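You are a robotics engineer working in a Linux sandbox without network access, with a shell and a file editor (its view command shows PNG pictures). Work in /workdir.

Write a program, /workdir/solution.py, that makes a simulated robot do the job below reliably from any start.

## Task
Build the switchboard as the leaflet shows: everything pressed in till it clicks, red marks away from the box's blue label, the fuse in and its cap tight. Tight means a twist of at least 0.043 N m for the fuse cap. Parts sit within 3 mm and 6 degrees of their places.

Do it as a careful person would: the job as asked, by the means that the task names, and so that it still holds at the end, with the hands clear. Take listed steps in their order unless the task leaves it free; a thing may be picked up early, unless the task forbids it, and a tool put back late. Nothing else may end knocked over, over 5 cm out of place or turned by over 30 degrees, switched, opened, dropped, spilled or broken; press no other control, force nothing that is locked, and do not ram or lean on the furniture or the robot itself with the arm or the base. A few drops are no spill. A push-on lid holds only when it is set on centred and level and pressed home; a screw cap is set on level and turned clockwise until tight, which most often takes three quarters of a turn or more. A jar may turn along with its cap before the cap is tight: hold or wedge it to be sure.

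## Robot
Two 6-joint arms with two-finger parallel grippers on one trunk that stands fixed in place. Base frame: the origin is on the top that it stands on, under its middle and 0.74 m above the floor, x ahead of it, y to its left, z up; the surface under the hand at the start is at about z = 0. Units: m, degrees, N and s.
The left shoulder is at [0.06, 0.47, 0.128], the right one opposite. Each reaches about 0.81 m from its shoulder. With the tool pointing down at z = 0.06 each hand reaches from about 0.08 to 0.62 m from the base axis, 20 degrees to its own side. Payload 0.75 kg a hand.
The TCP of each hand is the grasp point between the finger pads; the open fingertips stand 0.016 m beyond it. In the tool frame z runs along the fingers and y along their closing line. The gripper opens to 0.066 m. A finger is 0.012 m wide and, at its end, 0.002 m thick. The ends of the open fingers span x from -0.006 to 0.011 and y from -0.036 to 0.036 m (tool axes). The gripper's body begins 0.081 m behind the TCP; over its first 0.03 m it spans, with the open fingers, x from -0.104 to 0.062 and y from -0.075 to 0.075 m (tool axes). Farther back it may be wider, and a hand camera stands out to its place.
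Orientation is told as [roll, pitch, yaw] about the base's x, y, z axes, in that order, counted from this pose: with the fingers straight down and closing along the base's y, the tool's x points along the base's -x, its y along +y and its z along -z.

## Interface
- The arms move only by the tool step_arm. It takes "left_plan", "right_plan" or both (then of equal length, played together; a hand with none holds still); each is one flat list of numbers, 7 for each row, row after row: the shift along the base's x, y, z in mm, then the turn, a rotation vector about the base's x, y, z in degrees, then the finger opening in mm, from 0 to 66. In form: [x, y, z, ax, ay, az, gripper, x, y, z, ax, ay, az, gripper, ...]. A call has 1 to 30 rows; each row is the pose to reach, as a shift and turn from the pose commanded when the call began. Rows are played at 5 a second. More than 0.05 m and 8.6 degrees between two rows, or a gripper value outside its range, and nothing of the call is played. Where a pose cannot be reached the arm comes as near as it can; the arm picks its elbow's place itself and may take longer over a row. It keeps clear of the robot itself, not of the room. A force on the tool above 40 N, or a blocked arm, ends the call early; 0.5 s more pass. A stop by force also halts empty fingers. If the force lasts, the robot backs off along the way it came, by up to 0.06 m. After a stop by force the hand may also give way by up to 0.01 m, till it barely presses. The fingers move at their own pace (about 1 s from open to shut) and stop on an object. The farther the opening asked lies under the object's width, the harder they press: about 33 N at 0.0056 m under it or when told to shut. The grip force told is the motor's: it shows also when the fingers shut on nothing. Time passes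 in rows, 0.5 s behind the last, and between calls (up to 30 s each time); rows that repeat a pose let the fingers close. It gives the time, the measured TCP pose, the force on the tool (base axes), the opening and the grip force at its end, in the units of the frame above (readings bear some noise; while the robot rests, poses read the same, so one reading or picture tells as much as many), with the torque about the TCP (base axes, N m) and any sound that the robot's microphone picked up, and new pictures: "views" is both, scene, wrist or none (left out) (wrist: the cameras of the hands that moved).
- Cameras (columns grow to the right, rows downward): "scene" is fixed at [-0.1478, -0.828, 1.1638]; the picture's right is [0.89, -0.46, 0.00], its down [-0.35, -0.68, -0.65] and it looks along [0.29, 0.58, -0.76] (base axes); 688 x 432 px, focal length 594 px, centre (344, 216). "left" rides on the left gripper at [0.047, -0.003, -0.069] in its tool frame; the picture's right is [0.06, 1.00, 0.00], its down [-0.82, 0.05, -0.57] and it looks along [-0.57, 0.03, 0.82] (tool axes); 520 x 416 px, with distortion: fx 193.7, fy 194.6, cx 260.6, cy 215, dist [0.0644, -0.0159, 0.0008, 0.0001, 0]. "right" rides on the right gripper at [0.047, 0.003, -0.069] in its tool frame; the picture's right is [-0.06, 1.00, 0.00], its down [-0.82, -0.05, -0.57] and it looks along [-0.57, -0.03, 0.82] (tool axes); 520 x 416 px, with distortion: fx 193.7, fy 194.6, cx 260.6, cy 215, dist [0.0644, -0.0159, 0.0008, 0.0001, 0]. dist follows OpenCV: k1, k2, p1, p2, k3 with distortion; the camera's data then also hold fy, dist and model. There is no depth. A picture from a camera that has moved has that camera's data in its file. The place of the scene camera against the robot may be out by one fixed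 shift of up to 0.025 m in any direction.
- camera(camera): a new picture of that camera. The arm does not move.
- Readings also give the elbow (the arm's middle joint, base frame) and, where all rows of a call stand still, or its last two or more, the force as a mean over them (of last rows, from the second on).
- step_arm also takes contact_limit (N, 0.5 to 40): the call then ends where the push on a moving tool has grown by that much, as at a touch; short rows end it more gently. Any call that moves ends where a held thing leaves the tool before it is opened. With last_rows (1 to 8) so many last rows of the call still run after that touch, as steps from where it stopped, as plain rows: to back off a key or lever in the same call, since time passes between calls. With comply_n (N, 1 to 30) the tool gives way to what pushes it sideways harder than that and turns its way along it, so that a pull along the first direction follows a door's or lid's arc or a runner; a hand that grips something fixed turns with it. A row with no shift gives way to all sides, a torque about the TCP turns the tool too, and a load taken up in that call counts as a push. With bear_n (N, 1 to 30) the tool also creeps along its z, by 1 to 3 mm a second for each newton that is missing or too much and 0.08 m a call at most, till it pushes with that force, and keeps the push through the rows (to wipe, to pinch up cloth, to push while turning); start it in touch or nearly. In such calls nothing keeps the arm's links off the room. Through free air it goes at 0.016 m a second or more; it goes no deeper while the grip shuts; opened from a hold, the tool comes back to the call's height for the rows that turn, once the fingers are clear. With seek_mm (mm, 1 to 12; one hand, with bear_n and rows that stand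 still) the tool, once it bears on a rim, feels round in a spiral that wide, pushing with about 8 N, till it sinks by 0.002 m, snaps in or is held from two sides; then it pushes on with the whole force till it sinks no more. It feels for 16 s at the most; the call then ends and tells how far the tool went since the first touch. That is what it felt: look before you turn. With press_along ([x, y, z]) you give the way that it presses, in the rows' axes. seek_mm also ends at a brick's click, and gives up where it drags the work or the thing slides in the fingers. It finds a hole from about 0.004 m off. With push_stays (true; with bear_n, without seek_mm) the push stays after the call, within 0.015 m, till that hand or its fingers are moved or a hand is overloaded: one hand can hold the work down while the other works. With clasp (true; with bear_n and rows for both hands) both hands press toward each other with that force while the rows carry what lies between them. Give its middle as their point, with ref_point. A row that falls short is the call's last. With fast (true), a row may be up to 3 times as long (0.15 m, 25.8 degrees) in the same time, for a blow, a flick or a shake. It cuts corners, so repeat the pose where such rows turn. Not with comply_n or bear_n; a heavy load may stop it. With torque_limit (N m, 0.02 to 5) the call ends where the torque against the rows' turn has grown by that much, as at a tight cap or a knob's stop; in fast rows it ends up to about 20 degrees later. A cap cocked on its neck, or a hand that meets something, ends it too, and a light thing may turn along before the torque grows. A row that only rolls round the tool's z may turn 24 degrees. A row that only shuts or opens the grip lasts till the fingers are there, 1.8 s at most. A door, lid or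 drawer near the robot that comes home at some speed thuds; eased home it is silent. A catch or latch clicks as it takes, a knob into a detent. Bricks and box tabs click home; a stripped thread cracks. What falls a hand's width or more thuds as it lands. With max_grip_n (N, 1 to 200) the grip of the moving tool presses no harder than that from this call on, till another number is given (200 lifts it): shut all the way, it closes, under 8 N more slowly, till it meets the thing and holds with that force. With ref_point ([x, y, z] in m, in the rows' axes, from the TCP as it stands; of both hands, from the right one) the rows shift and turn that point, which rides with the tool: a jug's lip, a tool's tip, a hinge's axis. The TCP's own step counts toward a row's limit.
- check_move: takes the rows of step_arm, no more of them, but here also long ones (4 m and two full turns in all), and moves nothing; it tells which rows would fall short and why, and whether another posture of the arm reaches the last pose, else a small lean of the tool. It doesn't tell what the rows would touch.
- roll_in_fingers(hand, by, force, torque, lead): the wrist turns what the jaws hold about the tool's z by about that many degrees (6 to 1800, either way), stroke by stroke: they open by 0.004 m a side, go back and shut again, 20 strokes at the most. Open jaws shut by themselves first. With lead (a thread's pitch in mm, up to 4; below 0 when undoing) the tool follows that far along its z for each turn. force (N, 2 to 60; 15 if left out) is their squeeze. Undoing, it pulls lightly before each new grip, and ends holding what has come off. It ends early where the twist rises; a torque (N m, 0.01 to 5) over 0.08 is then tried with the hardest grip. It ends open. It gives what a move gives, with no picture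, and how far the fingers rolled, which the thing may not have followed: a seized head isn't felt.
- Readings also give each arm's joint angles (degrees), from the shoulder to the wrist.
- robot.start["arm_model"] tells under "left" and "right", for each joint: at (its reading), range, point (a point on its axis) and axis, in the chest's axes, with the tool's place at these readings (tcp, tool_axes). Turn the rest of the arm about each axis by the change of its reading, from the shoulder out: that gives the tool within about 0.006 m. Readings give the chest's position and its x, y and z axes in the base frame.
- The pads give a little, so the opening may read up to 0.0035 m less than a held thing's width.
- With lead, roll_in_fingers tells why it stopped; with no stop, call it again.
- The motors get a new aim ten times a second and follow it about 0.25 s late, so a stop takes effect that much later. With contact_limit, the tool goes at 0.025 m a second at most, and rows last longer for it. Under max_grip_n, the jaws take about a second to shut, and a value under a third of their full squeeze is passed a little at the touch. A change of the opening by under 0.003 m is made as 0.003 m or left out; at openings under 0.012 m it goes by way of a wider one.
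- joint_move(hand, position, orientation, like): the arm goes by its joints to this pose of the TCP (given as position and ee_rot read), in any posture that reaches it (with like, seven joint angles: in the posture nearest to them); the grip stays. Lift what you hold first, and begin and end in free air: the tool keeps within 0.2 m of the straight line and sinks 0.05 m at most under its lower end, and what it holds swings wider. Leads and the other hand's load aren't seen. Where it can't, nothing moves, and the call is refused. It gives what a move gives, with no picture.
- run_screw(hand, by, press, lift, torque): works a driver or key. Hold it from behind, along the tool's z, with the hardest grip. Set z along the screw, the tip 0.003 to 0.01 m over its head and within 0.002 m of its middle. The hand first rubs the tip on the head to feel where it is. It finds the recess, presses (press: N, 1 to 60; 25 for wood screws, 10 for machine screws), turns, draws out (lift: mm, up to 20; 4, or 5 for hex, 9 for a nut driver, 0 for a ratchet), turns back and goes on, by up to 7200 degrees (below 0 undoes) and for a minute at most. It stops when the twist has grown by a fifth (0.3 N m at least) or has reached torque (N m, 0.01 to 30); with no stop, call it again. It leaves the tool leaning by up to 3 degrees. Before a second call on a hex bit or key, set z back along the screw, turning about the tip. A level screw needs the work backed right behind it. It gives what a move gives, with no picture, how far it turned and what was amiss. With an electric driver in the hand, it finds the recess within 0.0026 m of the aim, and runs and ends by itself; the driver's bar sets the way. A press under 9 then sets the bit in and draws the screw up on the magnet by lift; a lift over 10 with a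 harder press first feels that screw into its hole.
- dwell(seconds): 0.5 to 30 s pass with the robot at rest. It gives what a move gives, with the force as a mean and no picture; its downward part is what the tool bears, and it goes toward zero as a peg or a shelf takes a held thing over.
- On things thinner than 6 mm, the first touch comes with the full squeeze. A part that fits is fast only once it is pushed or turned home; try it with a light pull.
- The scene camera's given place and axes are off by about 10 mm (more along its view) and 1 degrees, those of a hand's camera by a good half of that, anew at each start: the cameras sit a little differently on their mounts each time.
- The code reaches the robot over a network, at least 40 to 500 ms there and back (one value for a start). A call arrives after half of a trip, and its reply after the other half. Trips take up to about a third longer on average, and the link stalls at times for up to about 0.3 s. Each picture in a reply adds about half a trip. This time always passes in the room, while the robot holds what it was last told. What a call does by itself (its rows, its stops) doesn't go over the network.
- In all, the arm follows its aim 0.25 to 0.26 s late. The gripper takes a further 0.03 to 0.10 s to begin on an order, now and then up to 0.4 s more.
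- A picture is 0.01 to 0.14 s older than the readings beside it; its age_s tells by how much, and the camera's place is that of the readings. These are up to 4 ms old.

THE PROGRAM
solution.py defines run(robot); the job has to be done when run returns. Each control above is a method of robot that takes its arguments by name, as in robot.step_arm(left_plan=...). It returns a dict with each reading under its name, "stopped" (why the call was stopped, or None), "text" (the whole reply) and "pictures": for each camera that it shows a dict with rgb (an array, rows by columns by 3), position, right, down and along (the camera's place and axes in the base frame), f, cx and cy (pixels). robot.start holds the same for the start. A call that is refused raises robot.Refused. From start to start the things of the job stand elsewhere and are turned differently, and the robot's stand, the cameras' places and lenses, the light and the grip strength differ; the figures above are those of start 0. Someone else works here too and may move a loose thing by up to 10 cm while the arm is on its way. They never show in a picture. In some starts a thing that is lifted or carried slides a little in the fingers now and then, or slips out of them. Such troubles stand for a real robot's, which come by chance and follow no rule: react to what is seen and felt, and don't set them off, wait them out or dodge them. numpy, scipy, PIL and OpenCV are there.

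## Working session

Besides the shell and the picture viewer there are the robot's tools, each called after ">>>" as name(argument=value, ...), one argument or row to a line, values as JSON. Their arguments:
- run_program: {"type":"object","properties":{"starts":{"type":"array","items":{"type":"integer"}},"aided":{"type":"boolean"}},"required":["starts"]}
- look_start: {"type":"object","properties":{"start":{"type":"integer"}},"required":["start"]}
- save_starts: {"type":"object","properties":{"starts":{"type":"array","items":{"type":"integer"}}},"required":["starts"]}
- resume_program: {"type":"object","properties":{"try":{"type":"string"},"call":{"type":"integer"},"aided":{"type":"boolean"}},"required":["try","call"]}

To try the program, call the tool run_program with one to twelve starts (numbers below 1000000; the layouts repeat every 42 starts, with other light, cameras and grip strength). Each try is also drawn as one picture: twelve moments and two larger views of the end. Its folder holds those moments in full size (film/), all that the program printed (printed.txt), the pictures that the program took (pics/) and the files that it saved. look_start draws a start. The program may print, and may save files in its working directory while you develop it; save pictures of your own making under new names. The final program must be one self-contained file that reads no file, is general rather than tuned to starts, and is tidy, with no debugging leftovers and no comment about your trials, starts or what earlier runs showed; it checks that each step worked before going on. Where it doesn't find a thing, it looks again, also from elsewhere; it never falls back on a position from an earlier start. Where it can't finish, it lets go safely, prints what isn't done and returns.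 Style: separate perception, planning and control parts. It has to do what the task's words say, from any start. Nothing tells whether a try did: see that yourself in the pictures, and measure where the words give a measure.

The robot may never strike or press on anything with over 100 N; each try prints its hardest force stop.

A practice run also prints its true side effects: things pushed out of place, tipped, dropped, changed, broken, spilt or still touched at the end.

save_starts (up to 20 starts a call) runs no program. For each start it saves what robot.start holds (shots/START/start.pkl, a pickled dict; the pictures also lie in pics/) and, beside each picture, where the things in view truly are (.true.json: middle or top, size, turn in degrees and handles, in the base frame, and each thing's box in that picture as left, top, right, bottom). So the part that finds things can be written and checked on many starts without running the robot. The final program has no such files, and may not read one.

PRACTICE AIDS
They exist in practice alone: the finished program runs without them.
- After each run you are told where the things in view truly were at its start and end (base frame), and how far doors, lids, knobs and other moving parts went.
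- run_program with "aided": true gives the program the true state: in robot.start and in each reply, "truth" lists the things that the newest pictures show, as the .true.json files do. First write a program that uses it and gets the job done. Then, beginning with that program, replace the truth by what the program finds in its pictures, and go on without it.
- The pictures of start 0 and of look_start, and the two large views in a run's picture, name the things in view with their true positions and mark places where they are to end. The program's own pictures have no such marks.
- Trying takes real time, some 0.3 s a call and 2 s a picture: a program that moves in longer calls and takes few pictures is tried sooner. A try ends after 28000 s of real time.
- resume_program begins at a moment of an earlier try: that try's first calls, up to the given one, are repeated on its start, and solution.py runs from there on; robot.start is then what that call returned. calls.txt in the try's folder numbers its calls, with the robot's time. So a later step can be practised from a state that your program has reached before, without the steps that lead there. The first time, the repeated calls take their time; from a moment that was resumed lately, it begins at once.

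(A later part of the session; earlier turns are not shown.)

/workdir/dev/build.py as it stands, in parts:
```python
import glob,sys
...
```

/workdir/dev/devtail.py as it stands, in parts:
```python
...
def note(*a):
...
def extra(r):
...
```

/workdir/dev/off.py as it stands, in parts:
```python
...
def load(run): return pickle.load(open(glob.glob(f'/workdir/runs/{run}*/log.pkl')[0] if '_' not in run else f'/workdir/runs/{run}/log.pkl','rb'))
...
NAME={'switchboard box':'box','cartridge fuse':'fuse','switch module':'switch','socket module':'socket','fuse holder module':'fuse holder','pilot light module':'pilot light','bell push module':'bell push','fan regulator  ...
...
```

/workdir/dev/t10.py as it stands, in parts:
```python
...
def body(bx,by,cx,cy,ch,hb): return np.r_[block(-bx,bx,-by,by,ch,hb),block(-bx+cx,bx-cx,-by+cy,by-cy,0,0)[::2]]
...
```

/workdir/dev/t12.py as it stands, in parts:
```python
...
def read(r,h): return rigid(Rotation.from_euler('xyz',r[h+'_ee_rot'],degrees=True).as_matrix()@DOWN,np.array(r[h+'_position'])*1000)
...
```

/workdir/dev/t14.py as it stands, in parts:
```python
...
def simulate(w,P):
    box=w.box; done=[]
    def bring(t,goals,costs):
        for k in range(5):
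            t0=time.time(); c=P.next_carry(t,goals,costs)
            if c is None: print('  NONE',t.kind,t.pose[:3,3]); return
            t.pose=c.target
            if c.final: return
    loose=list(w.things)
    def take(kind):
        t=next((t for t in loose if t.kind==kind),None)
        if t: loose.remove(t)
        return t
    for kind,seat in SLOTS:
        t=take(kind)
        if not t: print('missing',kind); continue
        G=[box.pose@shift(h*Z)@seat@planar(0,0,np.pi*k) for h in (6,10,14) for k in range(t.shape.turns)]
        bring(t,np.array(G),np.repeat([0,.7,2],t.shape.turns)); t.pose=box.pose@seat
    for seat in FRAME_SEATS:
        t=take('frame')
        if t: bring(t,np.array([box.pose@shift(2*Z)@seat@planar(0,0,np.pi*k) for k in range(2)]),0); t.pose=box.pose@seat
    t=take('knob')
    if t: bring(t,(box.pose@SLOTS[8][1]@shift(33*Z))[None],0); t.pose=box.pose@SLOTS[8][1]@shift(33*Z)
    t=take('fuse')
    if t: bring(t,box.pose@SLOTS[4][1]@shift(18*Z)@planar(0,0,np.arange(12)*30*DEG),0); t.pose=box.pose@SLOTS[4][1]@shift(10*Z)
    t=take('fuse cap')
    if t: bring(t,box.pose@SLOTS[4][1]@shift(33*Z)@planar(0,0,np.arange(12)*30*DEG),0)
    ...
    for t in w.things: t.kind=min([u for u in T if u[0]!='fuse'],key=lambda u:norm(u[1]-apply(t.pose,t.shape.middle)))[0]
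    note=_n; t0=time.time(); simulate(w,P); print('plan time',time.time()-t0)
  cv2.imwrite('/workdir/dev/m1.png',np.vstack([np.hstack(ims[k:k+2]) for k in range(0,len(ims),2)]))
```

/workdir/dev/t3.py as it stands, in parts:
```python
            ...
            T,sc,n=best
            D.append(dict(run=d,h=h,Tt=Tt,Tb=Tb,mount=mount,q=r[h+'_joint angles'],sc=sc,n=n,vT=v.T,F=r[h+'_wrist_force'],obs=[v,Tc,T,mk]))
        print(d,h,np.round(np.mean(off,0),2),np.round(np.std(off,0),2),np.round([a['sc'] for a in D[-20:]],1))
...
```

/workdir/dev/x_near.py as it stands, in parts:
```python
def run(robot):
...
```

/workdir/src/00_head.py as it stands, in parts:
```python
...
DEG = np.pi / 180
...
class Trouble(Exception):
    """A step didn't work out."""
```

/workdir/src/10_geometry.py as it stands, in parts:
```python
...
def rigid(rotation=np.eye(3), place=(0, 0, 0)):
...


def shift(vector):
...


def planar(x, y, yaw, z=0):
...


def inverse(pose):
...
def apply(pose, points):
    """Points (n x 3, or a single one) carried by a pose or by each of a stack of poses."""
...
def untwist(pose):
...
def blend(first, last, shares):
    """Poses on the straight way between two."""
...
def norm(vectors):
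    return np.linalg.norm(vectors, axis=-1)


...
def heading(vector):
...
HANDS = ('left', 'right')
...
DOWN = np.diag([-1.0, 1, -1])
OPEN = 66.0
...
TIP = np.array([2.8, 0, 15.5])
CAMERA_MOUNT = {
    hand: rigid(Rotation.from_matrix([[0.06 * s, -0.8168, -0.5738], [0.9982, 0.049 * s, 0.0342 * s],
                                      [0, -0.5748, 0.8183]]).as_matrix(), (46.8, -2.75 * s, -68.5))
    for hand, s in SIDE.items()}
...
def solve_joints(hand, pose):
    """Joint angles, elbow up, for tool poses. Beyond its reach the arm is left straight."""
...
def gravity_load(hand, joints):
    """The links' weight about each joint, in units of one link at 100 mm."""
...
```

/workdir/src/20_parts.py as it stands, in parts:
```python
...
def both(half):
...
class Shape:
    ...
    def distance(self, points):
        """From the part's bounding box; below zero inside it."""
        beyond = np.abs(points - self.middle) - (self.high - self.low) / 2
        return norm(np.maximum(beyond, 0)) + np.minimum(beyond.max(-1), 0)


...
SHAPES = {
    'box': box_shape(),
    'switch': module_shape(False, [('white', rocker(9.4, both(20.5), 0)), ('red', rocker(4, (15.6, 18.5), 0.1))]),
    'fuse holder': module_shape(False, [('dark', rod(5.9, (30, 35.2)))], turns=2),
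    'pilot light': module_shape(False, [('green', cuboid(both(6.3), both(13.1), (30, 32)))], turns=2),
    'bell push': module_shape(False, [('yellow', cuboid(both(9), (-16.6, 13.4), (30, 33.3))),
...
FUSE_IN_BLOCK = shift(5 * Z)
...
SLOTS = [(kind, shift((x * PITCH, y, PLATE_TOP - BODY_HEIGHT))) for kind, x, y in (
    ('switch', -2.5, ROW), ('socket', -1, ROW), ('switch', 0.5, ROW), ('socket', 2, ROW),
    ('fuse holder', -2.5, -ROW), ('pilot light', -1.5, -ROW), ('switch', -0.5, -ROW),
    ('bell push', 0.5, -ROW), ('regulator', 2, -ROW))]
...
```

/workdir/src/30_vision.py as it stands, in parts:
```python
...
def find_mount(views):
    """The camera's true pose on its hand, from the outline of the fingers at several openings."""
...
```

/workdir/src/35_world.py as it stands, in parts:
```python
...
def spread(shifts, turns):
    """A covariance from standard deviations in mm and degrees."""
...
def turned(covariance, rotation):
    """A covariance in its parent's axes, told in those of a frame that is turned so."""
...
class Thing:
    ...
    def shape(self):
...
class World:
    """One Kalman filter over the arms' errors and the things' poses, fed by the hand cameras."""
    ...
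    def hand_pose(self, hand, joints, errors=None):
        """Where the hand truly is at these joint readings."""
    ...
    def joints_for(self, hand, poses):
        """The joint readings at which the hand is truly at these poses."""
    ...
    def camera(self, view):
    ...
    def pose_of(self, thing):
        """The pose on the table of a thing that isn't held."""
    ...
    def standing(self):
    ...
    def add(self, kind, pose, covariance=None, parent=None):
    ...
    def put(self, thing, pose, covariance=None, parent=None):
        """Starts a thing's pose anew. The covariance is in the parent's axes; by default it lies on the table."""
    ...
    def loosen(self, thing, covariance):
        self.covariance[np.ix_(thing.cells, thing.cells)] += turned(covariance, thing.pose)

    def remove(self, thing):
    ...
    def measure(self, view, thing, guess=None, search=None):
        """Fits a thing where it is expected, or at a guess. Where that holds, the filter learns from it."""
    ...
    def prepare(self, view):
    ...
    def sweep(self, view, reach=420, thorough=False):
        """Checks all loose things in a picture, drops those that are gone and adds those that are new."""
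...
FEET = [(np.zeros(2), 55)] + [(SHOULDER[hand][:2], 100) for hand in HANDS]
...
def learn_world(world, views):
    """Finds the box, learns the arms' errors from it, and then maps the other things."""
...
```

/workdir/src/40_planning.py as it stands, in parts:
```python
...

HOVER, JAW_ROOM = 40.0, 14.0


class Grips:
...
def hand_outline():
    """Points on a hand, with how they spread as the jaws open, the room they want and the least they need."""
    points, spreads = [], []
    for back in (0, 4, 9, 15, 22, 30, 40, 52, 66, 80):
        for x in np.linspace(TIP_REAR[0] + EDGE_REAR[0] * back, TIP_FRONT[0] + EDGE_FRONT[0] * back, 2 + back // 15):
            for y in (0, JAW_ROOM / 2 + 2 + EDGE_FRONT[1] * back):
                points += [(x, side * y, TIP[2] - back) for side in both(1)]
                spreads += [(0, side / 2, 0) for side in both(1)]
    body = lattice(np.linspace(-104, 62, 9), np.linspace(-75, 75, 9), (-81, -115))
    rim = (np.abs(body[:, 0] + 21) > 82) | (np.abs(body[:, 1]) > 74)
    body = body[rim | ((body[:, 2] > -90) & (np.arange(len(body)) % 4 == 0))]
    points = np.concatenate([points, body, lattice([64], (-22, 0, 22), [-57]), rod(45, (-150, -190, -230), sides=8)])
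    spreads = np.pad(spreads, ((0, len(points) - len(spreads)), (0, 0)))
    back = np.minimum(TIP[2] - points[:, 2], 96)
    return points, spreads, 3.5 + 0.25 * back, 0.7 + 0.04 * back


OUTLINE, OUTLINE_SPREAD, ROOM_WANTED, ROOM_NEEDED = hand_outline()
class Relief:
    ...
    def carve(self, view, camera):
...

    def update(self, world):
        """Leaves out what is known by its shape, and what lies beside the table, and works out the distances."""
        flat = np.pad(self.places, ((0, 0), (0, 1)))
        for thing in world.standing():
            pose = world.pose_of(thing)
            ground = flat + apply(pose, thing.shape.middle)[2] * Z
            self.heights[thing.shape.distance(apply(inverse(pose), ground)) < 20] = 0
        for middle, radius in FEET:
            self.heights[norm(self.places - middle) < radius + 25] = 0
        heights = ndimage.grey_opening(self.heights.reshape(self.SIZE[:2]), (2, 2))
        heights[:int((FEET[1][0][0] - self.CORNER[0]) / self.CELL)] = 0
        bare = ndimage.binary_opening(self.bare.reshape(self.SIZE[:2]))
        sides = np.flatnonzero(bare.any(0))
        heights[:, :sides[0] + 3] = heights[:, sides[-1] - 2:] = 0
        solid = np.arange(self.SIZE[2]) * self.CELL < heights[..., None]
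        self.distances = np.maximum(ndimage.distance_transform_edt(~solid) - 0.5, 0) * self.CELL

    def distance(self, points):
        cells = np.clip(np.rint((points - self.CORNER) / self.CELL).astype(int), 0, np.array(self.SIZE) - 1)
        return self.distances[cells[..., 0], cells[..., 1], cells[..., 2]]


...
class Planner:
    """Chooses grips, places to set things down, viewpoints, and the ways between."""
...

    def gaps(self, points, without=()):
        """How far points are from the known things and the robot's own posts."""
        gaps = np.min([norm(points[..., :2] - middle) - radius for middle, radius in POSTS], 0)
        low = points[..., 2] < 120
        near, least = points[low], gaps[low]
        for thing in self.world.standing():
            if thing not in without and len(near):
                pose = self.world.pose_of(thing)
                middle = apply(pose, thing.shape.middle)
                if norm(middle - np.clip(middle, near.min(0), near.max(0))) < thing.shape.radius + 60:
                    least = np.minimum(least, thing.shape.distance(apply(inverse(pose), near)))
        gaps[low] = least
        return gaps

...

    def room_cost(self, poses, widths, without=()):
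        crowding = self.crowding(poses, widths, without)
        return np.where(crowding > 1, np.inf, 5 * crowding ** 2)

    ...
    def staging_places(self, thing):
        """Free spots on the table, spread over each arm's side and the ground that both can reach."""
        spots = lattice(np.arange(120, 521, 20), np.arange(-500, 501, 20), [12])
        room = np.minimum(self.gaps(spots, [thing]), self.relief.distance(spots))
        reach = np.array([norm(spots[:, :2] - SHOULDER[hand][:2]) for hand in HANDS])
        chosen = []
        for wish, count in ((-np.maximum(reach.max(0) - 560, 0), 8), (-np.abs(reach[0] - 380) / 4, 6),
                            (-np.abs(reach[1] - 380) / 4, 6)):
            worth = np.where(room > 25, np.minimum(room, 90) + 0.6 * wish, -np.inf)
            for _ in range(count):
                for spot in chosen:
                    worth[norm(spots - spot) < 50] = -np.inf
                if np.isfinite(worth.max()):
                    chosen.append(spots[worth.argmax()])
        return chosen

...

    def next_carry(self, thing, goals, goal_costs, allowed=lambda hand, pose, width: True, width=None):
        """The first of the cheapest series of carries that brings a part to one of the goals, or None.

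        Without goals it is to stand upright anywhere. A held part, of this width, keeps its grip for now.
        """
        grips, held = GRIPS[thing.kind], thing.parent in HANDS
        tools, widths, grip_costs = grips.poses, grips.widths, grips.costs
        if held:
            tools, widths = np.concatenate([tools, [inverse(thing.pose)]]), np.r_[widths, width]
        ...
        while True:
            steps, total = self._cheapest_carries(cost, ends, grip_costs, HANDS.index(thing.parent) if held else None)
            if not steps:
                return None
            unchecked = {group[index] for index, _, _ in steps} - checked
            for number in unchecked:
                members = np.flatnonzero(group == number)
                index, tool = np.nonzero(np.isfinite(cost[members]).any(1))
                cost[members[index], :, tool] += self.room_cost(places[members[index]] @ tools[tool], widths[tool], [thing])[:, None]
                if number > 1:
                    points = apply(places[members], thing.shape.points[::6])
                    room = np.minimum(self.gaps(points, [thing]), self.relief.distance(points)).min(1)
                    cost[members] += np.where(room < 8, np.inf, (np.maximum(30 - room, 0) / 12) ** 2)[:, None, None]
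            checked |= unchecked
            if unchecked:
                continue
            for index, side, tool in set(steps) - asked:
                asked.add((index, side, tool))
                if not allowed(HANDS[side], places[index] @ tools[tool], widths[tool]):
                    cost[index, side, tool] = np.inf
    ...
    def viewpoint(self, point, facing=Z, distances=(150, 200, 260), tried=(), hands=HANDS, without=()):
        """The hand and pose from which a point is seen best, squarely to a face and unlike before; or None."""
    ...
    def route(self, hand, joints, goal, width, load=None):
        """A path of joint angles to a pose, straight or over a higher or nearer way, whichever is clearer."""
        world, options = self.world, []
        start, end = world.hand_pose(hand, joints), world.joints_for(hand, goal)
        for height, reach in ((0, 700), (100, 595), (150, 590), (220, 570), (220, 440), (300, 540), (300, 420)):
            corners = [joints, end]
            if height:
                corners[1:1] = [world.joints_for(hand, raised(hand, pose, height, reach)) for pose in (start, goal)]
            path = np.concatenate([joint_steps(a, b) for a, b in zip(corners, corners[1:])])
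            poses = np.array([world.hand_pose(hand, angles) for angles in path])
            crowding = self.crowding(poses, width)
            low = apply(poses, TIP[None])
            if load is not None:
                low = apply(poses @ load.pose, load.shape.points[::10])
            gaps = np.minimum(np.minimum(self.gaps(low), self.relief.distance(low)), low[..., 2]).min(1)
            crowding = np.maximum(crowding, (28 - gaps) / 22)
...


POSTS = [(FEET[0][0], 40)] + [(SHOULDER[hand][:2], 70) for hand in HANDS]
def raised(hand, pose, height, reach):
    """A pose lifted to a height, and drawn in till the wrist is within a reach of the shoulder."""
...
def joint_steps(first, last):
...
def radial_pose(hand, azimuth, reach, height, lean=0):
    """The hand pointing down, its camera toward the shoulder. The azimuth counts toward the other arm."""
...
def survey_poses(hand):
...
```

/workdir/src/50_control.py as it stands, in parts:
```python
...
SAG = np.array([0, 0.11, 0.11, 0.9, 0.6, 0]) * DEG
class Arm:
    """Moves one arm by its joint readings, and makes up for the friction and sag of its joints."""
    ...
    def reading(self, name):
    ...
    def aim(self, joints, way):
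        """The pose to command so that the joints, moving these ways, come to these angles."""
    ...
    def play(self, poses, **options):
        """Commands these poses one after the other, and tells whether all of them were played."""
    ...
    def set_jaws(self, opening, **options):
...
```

View /workdir/dev/m1.png

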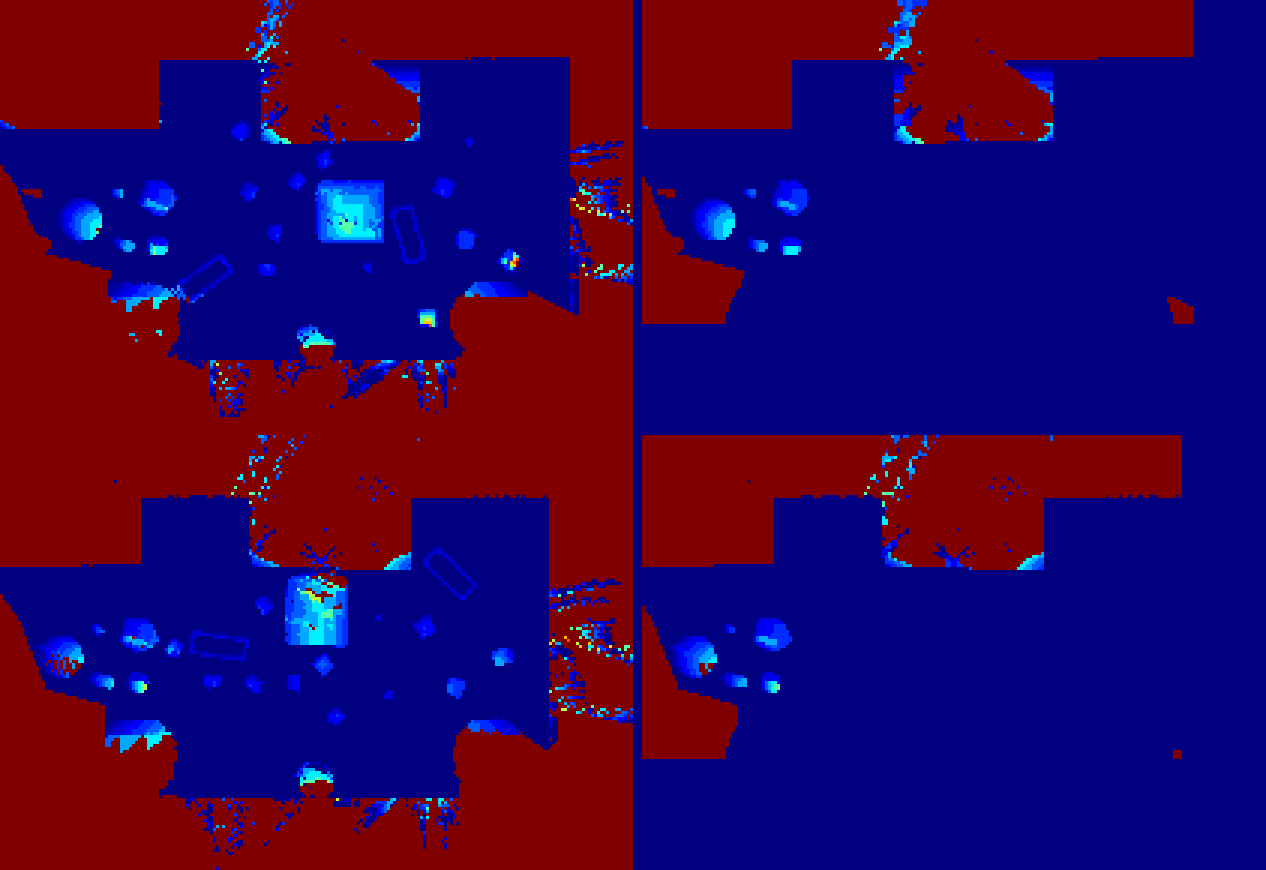

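```bash
cd /workdir; python - <<'E'
s=open('src/40_planning.py').read()
i=s.index('    def update(self, world):'); j=s.index('    def distance(self, points):')
s=s[:i]+'''    def update(self, world):
        """Leaves out what is known by its shape, and what lies beside the table, and works out the distances."""
        flat, grid = np.pad(self.places, ((0, 0), (0, 1))), self.SIZE[:2]
        for thing in world.standing():
            pose = world.pose_of(thing)
            gaps = thing.shape.distance(apply(inverse(pose), flat + apply(pose, thing.shape.middle)[2] * Z))
            self.heights[gaps < 20], self.bare[gaps < 8] = 0, True
        for middle, radius in FEET:
            self.heights[norm(self.places - middle) < radius + 25] = 0
        heights = ndimage.grey_opening(self.heights.reshape(grid), (2, 2))
        bare, ahead = ndimage.binary_opening(self.bare.reshape(grid)), self.places[:, 0].reshape(grid)
        covered = ~bare & (ndimage.uniform_filter1d(1.0 * bare, 15, axis=0, origin=-7) < 0.2) & (ahead > 400)
        foot = ndimage.median_filter(np.where(covered, ahead, np.inf).min(0), 5)
        heights = np.where(ahead >= foot, np.minimum(LEAFLET_SLOPE * (ahead - foot + self.CELL), 330), heights)
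        sides = np.flatnonzero(bare.sum(0) > 25)
        heights[:, :sides[0] + 3] = heights[:, sides[-1] - 2:] = heights[ahead < FEET[1][0][0]] = 0
        solid = np.arange(self.SIZE[2]) * self.CELL < heights[..., None]
        self.distances = np.maximum(ndimage.distance_transform_edt(~solid) - 0.5, 0) * self.CELL

'''+s[j:]
s=s.replace("HOVER, JAW_ROOM = 40.0, 14.0\n","HOVER, JAW_ROOM = 40.0, 14.0\nLEAFLET_SLOPE = 1.42\n")
s=s.replace("allowed=lambda hand, pose, width: True, width=None):","allowed, width=None, host=None):")
s=s.replace("widths[tool], [thing])[:, None]","widths[tool], [thing, host])[:, None]")
open('src/40_planning.py','w').write(s)
s=open('dev/t14.py').read()
s=s.replace("def bring(t,goals,costs):","def bring(t,goals,costs,host=None):").replace("P.next_carry(t,goals,costs)","P.next_carry(t,goals,costs,lambda *a:True,host=host)")
s=s.replace("shift(33*Z))[None],0)","shift(33*Z))[None],0,next((x for x in w.things if x.kind=='regulator'),None))")
s=s.replace("note=_n; t0=time.time(); simulate(w,P)","note=_n; t0=time.time(); import cProfile,pstats; cProfile.run('simulate(w,P)','/tmp/prof'); pstats.Stats('/tmp/prof').sort_stats('tottime').print_stats(14)")
open('dev/t14.py','w').write(s)
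E
cd dev; python t14.py 013_start3 | cut -c1-170
```

```text
carve 0.2475740909576416 0.13843083381652832
  plan switch 14.40 [('l', 0, 32, 0.9), ('l', 4, 52, 1.5), ('r', 4, 0, 0.0), ('r', 1, 0, 0.0)] 10 4
  plan switch 6.00 [('r', 0, 0, 0.0), ('r', 1, 0, 0.0)] 2 2
  plan socket 6.00 [('r', 0, 0, 0.0), ('r', 1, 0, 0.0)] 2 2
  plan switch 16.34 [('l', 0, 32, 2.8), ('l', 4, 52, 1.5), ('r', 4, 0, 0.0), ('r', 1, 0, 0.0)] 10 4
  plan switch 6.00 [('r', 0, 0, 0.0), ('r', 1, 0, 0.0)] 2 2
  plan socket 9.04 [('r', 0, 14, 1.7), ('r', 1, 15, 1.3)] 2 2
  plan fuse holder 20.05 [('l', 0, 2, 0.0), ('l', 5, 2, 0.0), ('l', 5, 32, 0.5), ('l', 4, 52, 1.5), ('r', 4, 0, 0.0), ('r', 1, 0, 0.0)] 42 6
  plan fuse holder 14.04 [('l', 0, 32, 0.5), ('l', 4, 52, 1.5), ('r', 4, 0, 0.0), ('r', 1, 0, 0.0)] 7 4
  plan fuse holder 6.00 [('r', 0, 0, 0.0), ('r', 1, 0, 0.0)] 2 2
  plan pilot light 20.18 [('l', 0, 2, 0.0), ('l', 5, 2, 0.0), ('l', 5, 32, 0.5), ('l', 4, 52, 1.5), ('r', 4, 0, 0.0), ('r', 1, 0, 0.1)] 36 6
  plan pilot light 14.18 [('l', 0, 32, 0.5), ('l', 4, 52, 1.5), ('r', 4, 0, 0.0), ('r', 1, 0, 0.1)] 9 4
  plan pilot light 6.14 [('r', 0, 0, 0.0), ('r', 1, 0, 0.1)] 2 2
  plan switch 24.98 [('l', 0, 9, 0.5), ('l', 13, 9, 0.5), ('l', 13, 32, 0.5), ('l', 8, 52, 1.5), ('r', 8, 0, 0.0), ('r', 1, 0, 0.0)] 27 6
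  plan switch 14.04 [('l', 0, 32, 0.5), ('l', 8, 52, 1.5), ('r', 8, 0, 0.0), ('r', 1, 0, 0.0)] 7 4
  plan switch 6.00 [('r', 0, 0, 0.0), ('r', 1, 0, 0.0)] 2 2
  plan bell push 21.69 [('r', 0, 12, 1.5), ('r', 13, 12, 0.1), ('l', 13, 32, 0.5), ('l', 8, 52, 1.5), ('r', 8, 0, 0.0), ('r', 1, 0, 0.1)] 29 6
  plan bell push 14.17 [('l', 0, 32, 0.5), ('l', 8, 52, 1.5), ('r', 8, 0, 0.0), ('r', 1, 0, 0.1)] 9 4
  plan bell push 6.13 [('r', 0, 0, 0.0), ('r', 1, 0, 0.1)] 2 2
  plan regulator 6.00 [('r', 0, 0, 0.0), ('r', 1, 0, 0.0)] 2 2
  plan frame 11.33 [('l', 0, 15, 0.2), ('l', 1, 15, 1.6)] 2 2
  plan frame 8.23 [('r', 0, 7, 0.9), ('r', 1, 7, 0.3)] 2 2
  plan knob 6.00 [('r', 0, 0, 0.0), ('r', 1, 0, 0.0)] 2 2
  plan fuse cap 6.00 [('r', 0, 0, 0.0), ('r', 1, 0, 0.0)] 2 2
Thu Dec 24 13:54:15 2026    /tmp/prof

         477876 function calls in 79.138 seconds

   Ordered by: internal time
   List reduced from 168 to 14 due to restriction <14>

   ncalls  tottime  percall  cumtime  percall filename:lineno(function)
    32539   59.495    0.002   59.495    0.002 {method 'reduce' of 'numpy.ufunc' objects}
     2236    5.862    0.003   27.418    0.012 <string>:246(distance)
     8014    3.472    0.000    3.500    0.000 <string>:56(apply)
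      401    2.959    0.007   73.378    0.183 <string>:1140(gaps)
      212    1.221    0.006   75.709    0.357 <string>:1154(crowding)
      401    0.840    0.002    1.359    0.003 <string>:1122(distance)
     1250    0.606    0.000    0.608    0.000 <string>:26(turn)
       46    0.344    0.007    0.719    0.016 <string>:127(chain)
       23    0.317    0.014   79.132    3.441 <string>:1201(next_carry)
       46    0.223    0.005    0.437    0.010 <string>:139(solve_joints)
     1068    0.217    0.000    0.217    0.000 {method 'argmin' of 'numpy.ndarray' objects}
      208    0.204    0.001    0.553    0.003 <string>:1254(_cheapest_carries)


plan time 79.15982222557068
```

```bash
cd /workdir; python - <<'E'
s=open('src/10_geometry.py').read()
s=s.replace("    return np.linalg.norm(vectors, axis=-1)\n","    return np.sqrt(np.einsum('...i,...i', vectors, vectors))\n")
open('src/10_geometry.py','w').write(s)
s=open('src/20_parts.py').read()
s=s.replace("np.minimum(beyond.max(-1), 0)","np.maximum.reduce(list(np.moveaxis(beyond, -1, 0))).clip(max=0)")
open('src/20_parts.py','w').write(s)
s=open('src/40_planning.py').read()
i=s.index('    def gaps(self'); j=s.index('    def room_cost(')
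s=s[:i]+'''    def gaps(self, points, without=(), horizon=30):
        """How far points are from the things and the robot's own posts, up to a horizon."""
        flat = points.reshape(-1, 3)
        gaps = np.minimum(self.relief.distance(flat), horizon)
        x, y, z = np.array(flat.T, np.float32)
        for middle, radius in POSTS:
            near = np.flatnonzero((x < middle[0] + radius + horizon) & (np.abs(y - middle[1]) < radius + horizon))
            gaps[near] = np.minimum(gaps[near], norm(flat[near, :2] - middle) - radius)
        low = np.flatnonzero(z < 80 + horizon)
        x, y, z = x[low], y[low], z[low]
        for thing in self.world.standing():
            if thing not in without:
                pose = self.world.pose_of(thing)
                corners = apply(pose, thing.shape.corners)
                least, most = (corners.min(0) - horizon).tolist(), (corners.max(0) + horizon).tolist()
                near = low[(x > least[0]) & (x < most[0]) & (y > least[1]) & (y < most[1]) & (z < most[2])]
                gaps[near] = np.minimum(gaps[near], thing.shape.distance(apply(inverse(pose), flat[near])))
        return gaps.reshape(points.shape[:-1])

    def crowding(self, poses, widths, without=()):
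        """For hand poses, how much room is lacking: 0 with all that is wanted, 1 with just what is needed."""
        points = apply(poses, OUTLINE) + (np.reshape(widths, (-1, 1)) * OUTLINE_SPREAD)[..., None] * poses[:, None, :3, 1]
        crowding = ((ROOM_WANTED - points[..., 2]) / (ROOM_WANTED - ROOM_NEEDED)).max(1, initial=0)
        fit = crowding <= 1
        lack = (ROOM_WANTED - self.gaps(points[fit], without)) / (ROOM_WANTED - ROOM_NEEDED)
        crowding[fit] = np.maximum(crowding[fit], lack.max(1, initial=0))
        return crowding

'''+s[j:]
s=s.replace("spreads += [(0, side / 2, 0) for side in both(1)]","spreads += both(0.5)")
s=s.replace("spreads = np.pad(spreads, ((0, len(points) - len(spreads)), (0, 0)))","spreads = np.pad(spreads, (0, len(points) - len(spreads)))")
s=s.replace("room = np.minimum(self.gaps(spots, [thing]), self.relief.distance(spots))","room = self.gaps(spots, [thing], 90)")
s=s.replace("np.minimum(room, 90) + 0.6 * wish","room + 0.6 * wish")
s=s.replace("room = np.minimum(self.gaps(points, [thing]), self.relief.distance(points)).min(1)","room = self.gaps(points, [thing]).min(1)")
s=s.replace("gaps = np.minimum(np.minimum(self.gaps(low), self.relief.distance(low)), low[..., 2]).min(1)","gaps = np.minimum(self.gaps(low), low[..., 2]).min(1)")
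s=s.replace("self.distances = np.maximum(ndimage.distance_transform_edt(~solid) - 0.5, 0) * self.CELL","self.distances = ndimage.distance_transform_edt(~solid) * self.CELL")
s=s.replace("for back in (0, 4, 9, 15, 22, 30, 40, 52, 66, 80):","for back in (0, 5, 11, 19, 30, 44, 60, 78):").replace("2 + back // 15","2 + back // 25")
open('src/40_planning.py','w').write(s)
E
cd dev; python t14.py 013_start3 | cut -c1-170 | tail -28
```

```text
  plan frame 7.76 [('r', 0, 7, 0.4), ('r', 1, 7, 0.3)] 2 2
  plan knob 6.00 [('r', 0, 0, 0.0), ('r', 1, 0, 0.0)] 2 2
  plan fuse cap 6.00 [('r', 0, 0, 0.0), ('r', 1, 0, 0.0)] 2 2
Thu Dec 24 13:54:58 2026    /tmp/prof

         665457 function calls in 5.471 seconds

   Ordered by: internal time
   List reduced from 165 to 14 due to restriction <14>

   ncalls  tottime  percall  cumtime  percall filename:lineno(function)
      401    0.633    0.002    1.910    0.005 <string>:1140(gaps)
      212    0.564    0.003    2.709    0.013 <string>:1159(crowding)
     1250    0.530    0.000    0.532    0.000 <string>:26(turn)
      401    0.501    0.001    0.828    0.002 <string>:1122(distance)
    11602    0.440    0.000    0.457    0.000 <string>:56(apply)
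    21989    0.346    0.000    0.346    0.000 {method 'reduce' of 'numpy.ufunc' objects}
       46    0.309    0.007    0.653    0.014 <string>:127(chain)
       23    0.274    0.012    5.468    0.238 <string>:1208(next_carry)
     1059    0.198    0.000    0.198    0.000 {method 'argmin' of 'numpy.ndarray' objects}
       46    0.193    0.004    0.337    0.007 <string>:139(solve_joints)
      203    0.167    0.001    0.475    0.002 <string>:1261(_cheapest_carries)
       46    0.120    0.003    1.585    0.034 <string>:723(joints_for)
       46    0.095    0.002    1.121    0.024 <string>:154(gravity_load)


plan time 5.4763994216918945
```

```bash
cd /workdir; cat > dev/t15.py <<'E'
exec(open('/workdir/dev/t14.py').read().split("if __name__")[0])
LAY=pickle.load(open('/workdir/dev/layouts.pkl','rb')); rng=np.random.default_rng(0)
for k in (map(int,sys.argv[1:]) if sys.argv[1:] else range(42)):
    w=World(); P=Planner(w)
    for t in LAY[k]:
        kind=NAME[t['name']]; c=np.array(t['centre'])*1000; sh=SHAPES[kind]
        T=planar(c[0],c[1],t['yaw']*DEG)@(sh.rests[rng.integers(1,3)] if t['tilt']>60 else np.eye(4))
        if kind=='fuse': T=T@FUSE_IN_BLOCK
        th=w.add(kind,T)
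        if kind=='box': w.box=th
    out=[]; note=lambda *a:out.append(a); simulate(w,P)
    print(k,len(out),[(a[1],round(a[2]),a[3][0][2:],a[3][-1][2:]) for a in out if a[3][0][3]>5 or a[3][-1][3]>7],flush=True)
E
cd dev; (python t15.py $(seq 0 20) > o1.txt 2>&1 & python t15.py $(seq 21 41) > o2.txt 2>&1; wait); cat o1.txt o2.txt | cut -c1-250
```

```text
0 22 []
1 20 []
Traceback (most recent call last):
  File "/workdir/dev/t15.py", line 6, in <module>
    kind=NAME[t['name']]; c=np.array(t['centre'])*1000; sh=SHAPES[kind]
         ~~~~^^^^^^^^^^^
KeyError: 'switchboard leaflet'
Traceback (most recent call last):
  File "/workdir/dev/t15.py", line 6, in <module>
    kind=NAME[t['name']]; c=np.array(t['centre'])*1000; sh=SHAPES[kind]
         ~~~~^^^^^^^^^^^
KeyError: 'switchboard leaflet'
```

```bash
cd /workdir/dev; sed -i "s/    for t in LAY\[k\]:/    for t in [t for t in LAY[k] if t['name'] in NAME]:/" t15.py; (python t15.py $(seq 0 20) > o1.txt 2>&1 & python t15.py $(seq 21 41) > o2.txt 2>&1; wait); cat o1.txt o2.txt | cut -c1-250
```

```text
0 22 []
1 20 []
2 20 []
3 22 []
4 23 []
5 24 []
6 22 []
7 23 []
8 25 []
9 23 [('bell push', 19, (39, 5.1), (7, 0.7))]
10 21 []
11 23 [('fuse holder', 27, (17, 6.9), (0, 0.0))]
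12 23 []
13 26 []
14 24 []
15 21 []
16 22 []
17 19 [('fuse holder', 20, (40, 5.3), (0, 0.0))]
18 23 []
19 24 []
20 24 [('switch', 19, (32, 5.5), (0, 0.0))]
missing pilot light
21 21 []
22 22 []
23 20 [('fuse cap', 14, (29, 0.4), (29, 7.3))]
24 22 []
25 25 [('switch', 19, (47, 6.3), (0, 0.0)), ('fuse', 21, (45, 1.0), (45, 14.5))]
26 22 []
27 23 []
28 24 []
29 24 []
30 23 []
31 21 []
32 23 []
33 19 []
34 21 []
35 22 []
36 20 []
37 20 []
38 23 []
39 23 []
40 25 [('fuse', 15, (37, 0.7), (37, 8.5))]
41 22 [('fuse holder', 20, (40, 5.4), (0, 0.0))]
```

```bash
cd /workdir; cat > src/55_skills.py <<'E'
PARKED = {hand: radial_pose(hand, 0, 230, 290) for hand in HANDS}
IN_HAND = spread((1.5, 0.5, 1.5), (2, 4, 2))


class Worker:
    """Looks, takes and sets down, with the map kept up to date."""

    def __init__(self, robot):
        self.robot, self.world = robot, World()
        self.planner = Planner(self.world)
        self.arms = {hand: Arm(robot, hand) for hand in HANDS}
        self.busy, self.load, self.width = None, None, 0.0

    def where(self, hand):
        return self.world.hand_pose(hand, self.arms[hand].joints)

    def check_load(self, hand):
        """Notices where the carried part has left the fingers."""
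        if self.load is not None and self.arms[hand].opening < max(self.width - 8, 0.25 * self.width):
            thing, self.load = self.load, None
            self.world.remove(thing)
            raise Trouble(f'the {thing.kind} slipped out of the fingers')

    def follow(self, hand, path, **options):
        done = self.arms[hand].follow(path, **options)
        self.check_load(hand)
        return done

    def glide(self, hand, pose, step=12.0, **options):
        """Moves the hand straight to a pose."""
        here = self.where(hand)
        gap = untwist(inverse(here) @ pose)
        count = int(max(norm(gap[:3]) / step, norm(gap[3:]) / (4 * DEG))) + 1
        return self.follow(hand, self.world.joints_for(hand, blend(here, pose, np.arange(1, count + 1) / count)), **options)

    def rise(self, hand, height=HOVER):
        return self.glide(hand, raised(hand, shift(height * Z) @ self.where(hand), 0, 602))

    def travel(self, hand, pose):
        """Takes the hand round the obstacles to a pose, once the other is out of the way."""
        if self.busy not in (None, hand):
            self.travel(self.busy, PARKED[self.busy])
        self.busy, arm = hand, self.arms[hand]
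        width = arm.jaws - JAW_ROOM if self.load is None else self.width
        if not self.follow(hand, self.planner.route(hand, arm.joints, pose, width, self.load)):
            raise Trouble(f'the {hand} arm was stopped on its way')

    def reachable(self, hand, pose, width):
        """Asks the robot about poses near its own body."""
        if min(norm(pose[:2, 3] - middle) - radius for middle, radius in POSTS) > 170:
            return True
        arm = self.arms[hand]
        over = raised(hand, pose, 200, 580)
        joints = joint_steps(arm.joints, self.world.joints_for(hand, over))
        joints = [*joints[::-len(joints) // 12][::-1], *self.world.joints_for(hand, blend(over, pose, (0.5, 0.8, 1)))]
        rows = np.reshape(arm.rows(arm.aim(np.array(joints), 0)), (-1, 7))
        rows[:, 6] = min(width + JAW_ROOM, OPEN)
        text = self.robot.check_move(**{f'{hand}_plan': rows.ravel().tolist()})['text']
        note('   check', pose[:3, 3], text[:150])  #D
        return 'fall short' not in text

    def look(self, hand, reach=280, thorough=False):
        """Takes a picture and brings the map up to date with it."""
        view = self.arms[hand].view()
        self.world.prepare(view)
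        self.check_load(hand)
        if self.load is not None:
            self.world.loosen(self.load, IN_HAND / 16)
            if not self.world.measure(view, self.load):
                self.world.loosen(self.load, 9 * IN_HAND)
                self.world.measure(view, self.load)
        self.world.sweep(view, reach, thorough)
        self.planner.relief.carve(view, self.world.camera(view))
        return view

    def survey(self):
        for hand, arm in self.arms.items():
            views = []
            for opening in (22, 44, OPEN):
                arm.set_jaws(opening)
                views.append(arm.view())
            self.world.mounts[hand], quality = find_mount(views)
            note(hand, 'mount', untwist(inverse(CAMERA_MOUNT[hand]) @ self.world.mounts[hand]) / [1, 1, 1, DEG, DEG, DEG], quality)  #D
            self.travel(hand, PARKED[hand])
        views = []
        for hand in HANDS[::-1]:
            for pose in survey_poses(hand):
                self.travel(hand, pose)
                views.append(self.arms[hand].view())
        if not learn_world(self.world, views):
            raise Trouble('the box was not found')
        for view in views:
            self.world.sweep(view)
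        for view in views:
            self.planner.relief.carve(view, self.world.camera(view))
        self.planner.relief.update(self.world)

    def take(self, thing, carry):
        """Grips a part as planned and lifts it. Tells False, with the hand still clear, if the plan is out of date."""
        world, hand, arm = self.world, carry.hand, self.arms[carry.hand]
        planned, kind = world.pose_of(thing), thing.kind
        self.arms[hand].jaws = min(carry.width + JAW_ROOM, OPEN)
        self.travel(hand, shift(HOVER * Z) @ planned @ carry.grip)
        for height in (16, 0):
            view = self.look(hand)
            if thing.parent is not None:
                world.measure(view, thing)
            change = untwist(inverse(planned) @ world.pose_of(thing))
            note('  take', thing.kind, height, thing.seen_in is view, change / [1, 1, 1, DEG, DEG, DEG])  #D
            if thing not in world.things or thing.kind != kind or norm(change[:3]) > 10 or norm(change[3:]) > 12 * DEG:
                self.rise(hand, HOVER - 16) if not height else None
                return False
            if height and thing.seen_in is not view:
                raise Trouble(f'the {kind} is not clearly seen')
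            pose = world.pose_of(thing) @ carry.grip
            self.glide(hand, shift(height * Z) @ pose)
        for _ in range(2):
            if np.abs(self.where(hand)[:3, 3] - pose[:3, 3]).max() > 1.2:
                self.glide(hand, pose)
        miss = (inverse(self.where(hand)) @ pose)[:3, 3]
        arm.set_jaws(0)
        note('  grip', miss, 'opening', arm.opening, carry.width)  #D
        if not -5 < arm.opening - carry.width < 3.5:
            arm.set_jaws(carry.width + JAW_ROOM)
            self.rise(hand)
            world.loosen(thing, spread((5, 5, 0), (0, 0, 10)))
            raise Trouble(f'the grip on the {kind} is wrong')
        world.put(thing, shift(miss * (1, 0, 1)) @ inverse(carry.grip), IN_HAND, hand)
        self.load, self.width = thing, carry.width
        self.rise(hand)
        self.look(hand)
        note('  held', untwist(thing.pose @ carry.grip) / [1, 1, 1, DEG, DEG, DEG])  #D
        return True

    def release(self, room=JAW_ROOM):
        thing, hand = self.load, self.load.parent
        pose = self.where(hand) @ thing.pose
        self.load = None
        self.arms[hand].set_jaws(self.width + room)
        self.world.put(thing, pose, spread(2, 3))
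        return pose

    def set_down(self, carry):
        """Stands the carried part on the table."""
        thing, hand = self.load, carry.hand
        self.travel(hand, shift(HOVER * Z) @ carry.target @ inverse(thing.pose))
        spin = thing.pose
        self.look(hand)
        if norm(untwist(inverse(spin) @ thing.pose)[3:]) > 8 * DEG:
            return
        for height in (6, 0):
            self.glide(hand, shift(height * Z) @ carry.target @ inverse(thing.pose), 12 if height else 3)
        pose = self.release()
        note('  set down', untwist(inverse(carry.target) @ pose) / [1, 1, 1, DEG, DEG, DEG])  #D
        self.world.put(thing, shift((pose - carry.target)[:3, 3] * (1, 1, 0)) @ carry.target, spread((2.5, 2.5, 0.25), (0.4, 0.4, 4)))
        self.rise(hand)
        self.look(hand)

    def plan(self, thing, goals, costs, host=None):
        self.planner.relief.update(self.world)
        carry = self.planner.next_carry(thing, goals, costs, self.reachable, self.width, host)
        if carry is None:
            raise Trouble(f'no way to move the {thing.kind}')
        return carry

    def inspect(self, thing):
        """Looks at a part's face till its kind and the side of its mark are clear."""
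        tried = []
        while thing in self.world.things and min(thing.kind_margin, thing.turn_margin) < 60 and len(tried) < 3:
            pose = self.world.pose_of(thing)
            choice = self.planner.viewpoint(apply(pose, thing.shape.high * Z), pose[:3, 2], tried=tried, without=[thing])
            if choice is None:
                return
            self.arms[choice[0]].jaws = OPEN
            self.travel(*choice)
            tried.append(self.world.camera(self.look(choice[0]))[:3, 3])
            note('  inspect', thing.kind, thing.kind_margin, thing.turn_margin)  #D
E
cat > dev/x_ins.py <<'E'

def mm(T): return untwist(T)/[1,1,1,DEG,DEG,DEG]
def report(w):
    for t in w.things: note('   ',t.kind,apply(w.pose_of(t),t.shape.middle),heading(w.pose_of(t)[:,1])/DEG-90,t.sightings,min(t.kind_margin,999),min(t.turn_margin,999) if t.votes.size>1 else 0)
def run(robot):
    W=Worker(robot); w=W.world; W.survey(); report(w); used=[]
    for n in (1,0,3):
        kind,seat=SLOTS[n]
        t=max([t for t in w.things if t.kind==kind and t not in used],key=lambda t:t.kind_margin); W.inspect(t); used.append(t)
        while True:
            c=W.plan(t,np.array([w.box.pose@shift(h*Z)@seat for h in (6,10,14)]),[0,.7,2])
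            if W.load is None: W.take(t,c)
            elif c.final: break
            else: W.set_down(c)
        h=c.hand; a=W.arms[h]
        tgt=lambda z: w.box.pose@shift(z*Z)@seat@inverse(t.pose)
        err=lambda: mm(inverse(w.box.pose@seat)@W.where(h)@t.pose)
        W.travel(h,tgt(46))
        for z in (26,26,26,12,6,3):
            W.look(h); note('look',err()); W.glide(h,tgt(z),4); note('moved',z,err(),a.reading('wrist_force'),extra(a.reply))
        W.look(h); note('look',err())
        W.release(8); note(extra(a.reply)); W.rise(h,25); w.put(t,shift(2*Z)@seat,spread((.5,.5,4),1),w.box)
        a.jaws=OPEN; a.set_jaws(OPEN); v=W.look(h); note('rest',w.measure(v,t),mm(inverse(seat)@t.pose))
        a.set_jaws(0)
        R=W.where(h)[:3,:3]; top=apply(w.pose_of(t),(0,0,33.5 if kind=='switch' else 31))
        W.glide(h,rigid(R,top+6*Z)@shift(-TIP)); W.glide(h,rigid(R,top)@shift(-TIP))
        tip=lambda: apply(inverse(w.box.pose@seat)@W.where(h),TIP)
        note('touch',tip())
        for f in (5,10,15,20,25,30):
            a.play([a.command]*10,bear_n=f,press_along=[0,0,-1]); note('bear',f,tip(),a.reading('wrist_force'),extra(a.reply))
            if 'click' in a.reply['text']: break
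        a.play([a.command]*3); note('after',tip(),a.reading('wrist_force'))
        T=shift(35*Z)@a.pose
        e=Rotation.from_matrix(T[:3,:3]@DOWN).as_euler('xyz',degrees=True)
        a.play([shift(35*Z)@a.command]*3); note('up',tip(), (a.joints-solve_joints(h,a.command))/DEG, SAG*gravity_load(h,a.joints)/DEG)
        a.reply=robot.joint_move(hand=h,position=(T[:3,3]/1000).tolist(),orientation=e.tolist(),like=a.reading('joint angles').tolist()); a.command=T
        note('jm',tip(),(a.joints-solve_joints(h,a.command))/DEG,extra(a.reply))
        a.set_jaws(OPEN); note('jm2',tip(),(a.joints-solve_joints(h,a.command))/DEG)
        w.loosen(t,spread((.2,.2,3),.5)); w.loosen(w.box,spread((2,2,0),(0,0,1))); b=w.box.pose; v=W.look(h); note('end',w.measure(v,t),mm(inverse(seat)@t.pose),'box',mm(inverse(b)@w.box.pose))
E
python - <<'E'
s=open('/workdir/src/35_world.py').read()
s=s.replace('''        self.covariance[np.ix_(thing.cells, thing.cells)] += turned(covariance, thing.pose)
''','''        free = np.r_[np.ones(5), 1 if thing.shape.turns < 12 else 0.01]
        self.covariance[np.ix_(thing.cells, thing.cells)] += turned(covariance, thing.pose) * np.outer(free, free)
''')
open('/workdir/src/35_world.py','w').write(s)
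E
python dev/build.py dev/x_ins.py
```

```text
1697 lines
```

>>> run_program(
  starts=[3],
)

```text
start 3: the program ran to its end; ended at 538 s after 226 calls; force stops 0; side effects: none; picture: runs/015_start3/film.png
truly, at the start (base frame, m): switchboard box middle [0.35, -0.095, 0.02], turned -90.0 degrees; cartridge fuse middle [0.413, -0.342, 0.021], turned -109.0 degrees; switch module middle [0.563, 0.198, 0.011], turned -147.0 degrees; socket module middle [0.218, -0.518, 0.016], turned -134.0 degrees; switch module middle [0.403, 0.178, 0.011], turned 56.0 degrees; socket module middle [0.273, -0.4, 0.016], turned 172.0 degrees; fuse holder module middle [0.294, 0.107, 0.011], turned 68.0 degrees; pilot light module middle [0.43, 0.047, 0.01], turned -126.0 degrees; switch module middle [0.196, 0.129, 0.011], turned 169.0 degrees; bell push module middle [0.486, -0.025, 0.01], turned -149.0 degrees; fan regulator module middle [0.069, -0.297, 0.021], turned 3.0 degrees; regulator knob middle [0.202, -0.139, 0.008], turned -175.0 degrees; fuse cap middle [0.536, -0.409, 0.009], turned 8.0 degrees; cover frame middle [0.173, 0.296, 0.004], turned -55.0 degrees; cover frame middle [0.29, -0.247, 0.004], turned 15.0 degrees; fuse block middle [0.413, -0.342, 0.008], turned -109.0 degrees
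truly, at the end (base frame, m): switchboard box middle [0.356, -0.088, 0.02], turned -90.0 degrees; switch module middle [0.563, 0.198, 0.011], turned -147.0 degrees; socket module middle [0.395, -0.065, 0.034], turned -90.0 degrees; switch module middle [0.396, -0.031, 0.035], turned -90.0 degrees; socket module middle [0.395, -0.133, 0.034], turned -90.0 degrees; fuse holder module middle [0.294, 0.107, 0.011], turned 68.0 degrees; pilot light module middle [0.43, 0.047, 0.01], turned -126.0 degrees; switch module middle [0.196, 0.129, 0.011], turned 169.0 degrees; bell push module middle [0.486, -0.025, 0.01], turned -149.0 degrees; fan regulator module middle [0.069, -0.297, 0.021], turned 3.0 degrees; regulator knob middle [0.202, -0.139, 0.008], turned -175.0 degrees; fuse cap middle [0.536, -0.409, 0.009], turned 8.0 degrees; cover frame middle [0.173, 0.296, 0.004], turned -55.0 degrees; cover frame middle [0.29, -0.247, 0.004], turned 15.0 degrees; fuse block middle [0.413, -0.342, 0.008], turned -109.0 degrees; switchboard leaflet middle [0.633, -0.067, 0.133], turned -90.0 degrees
```

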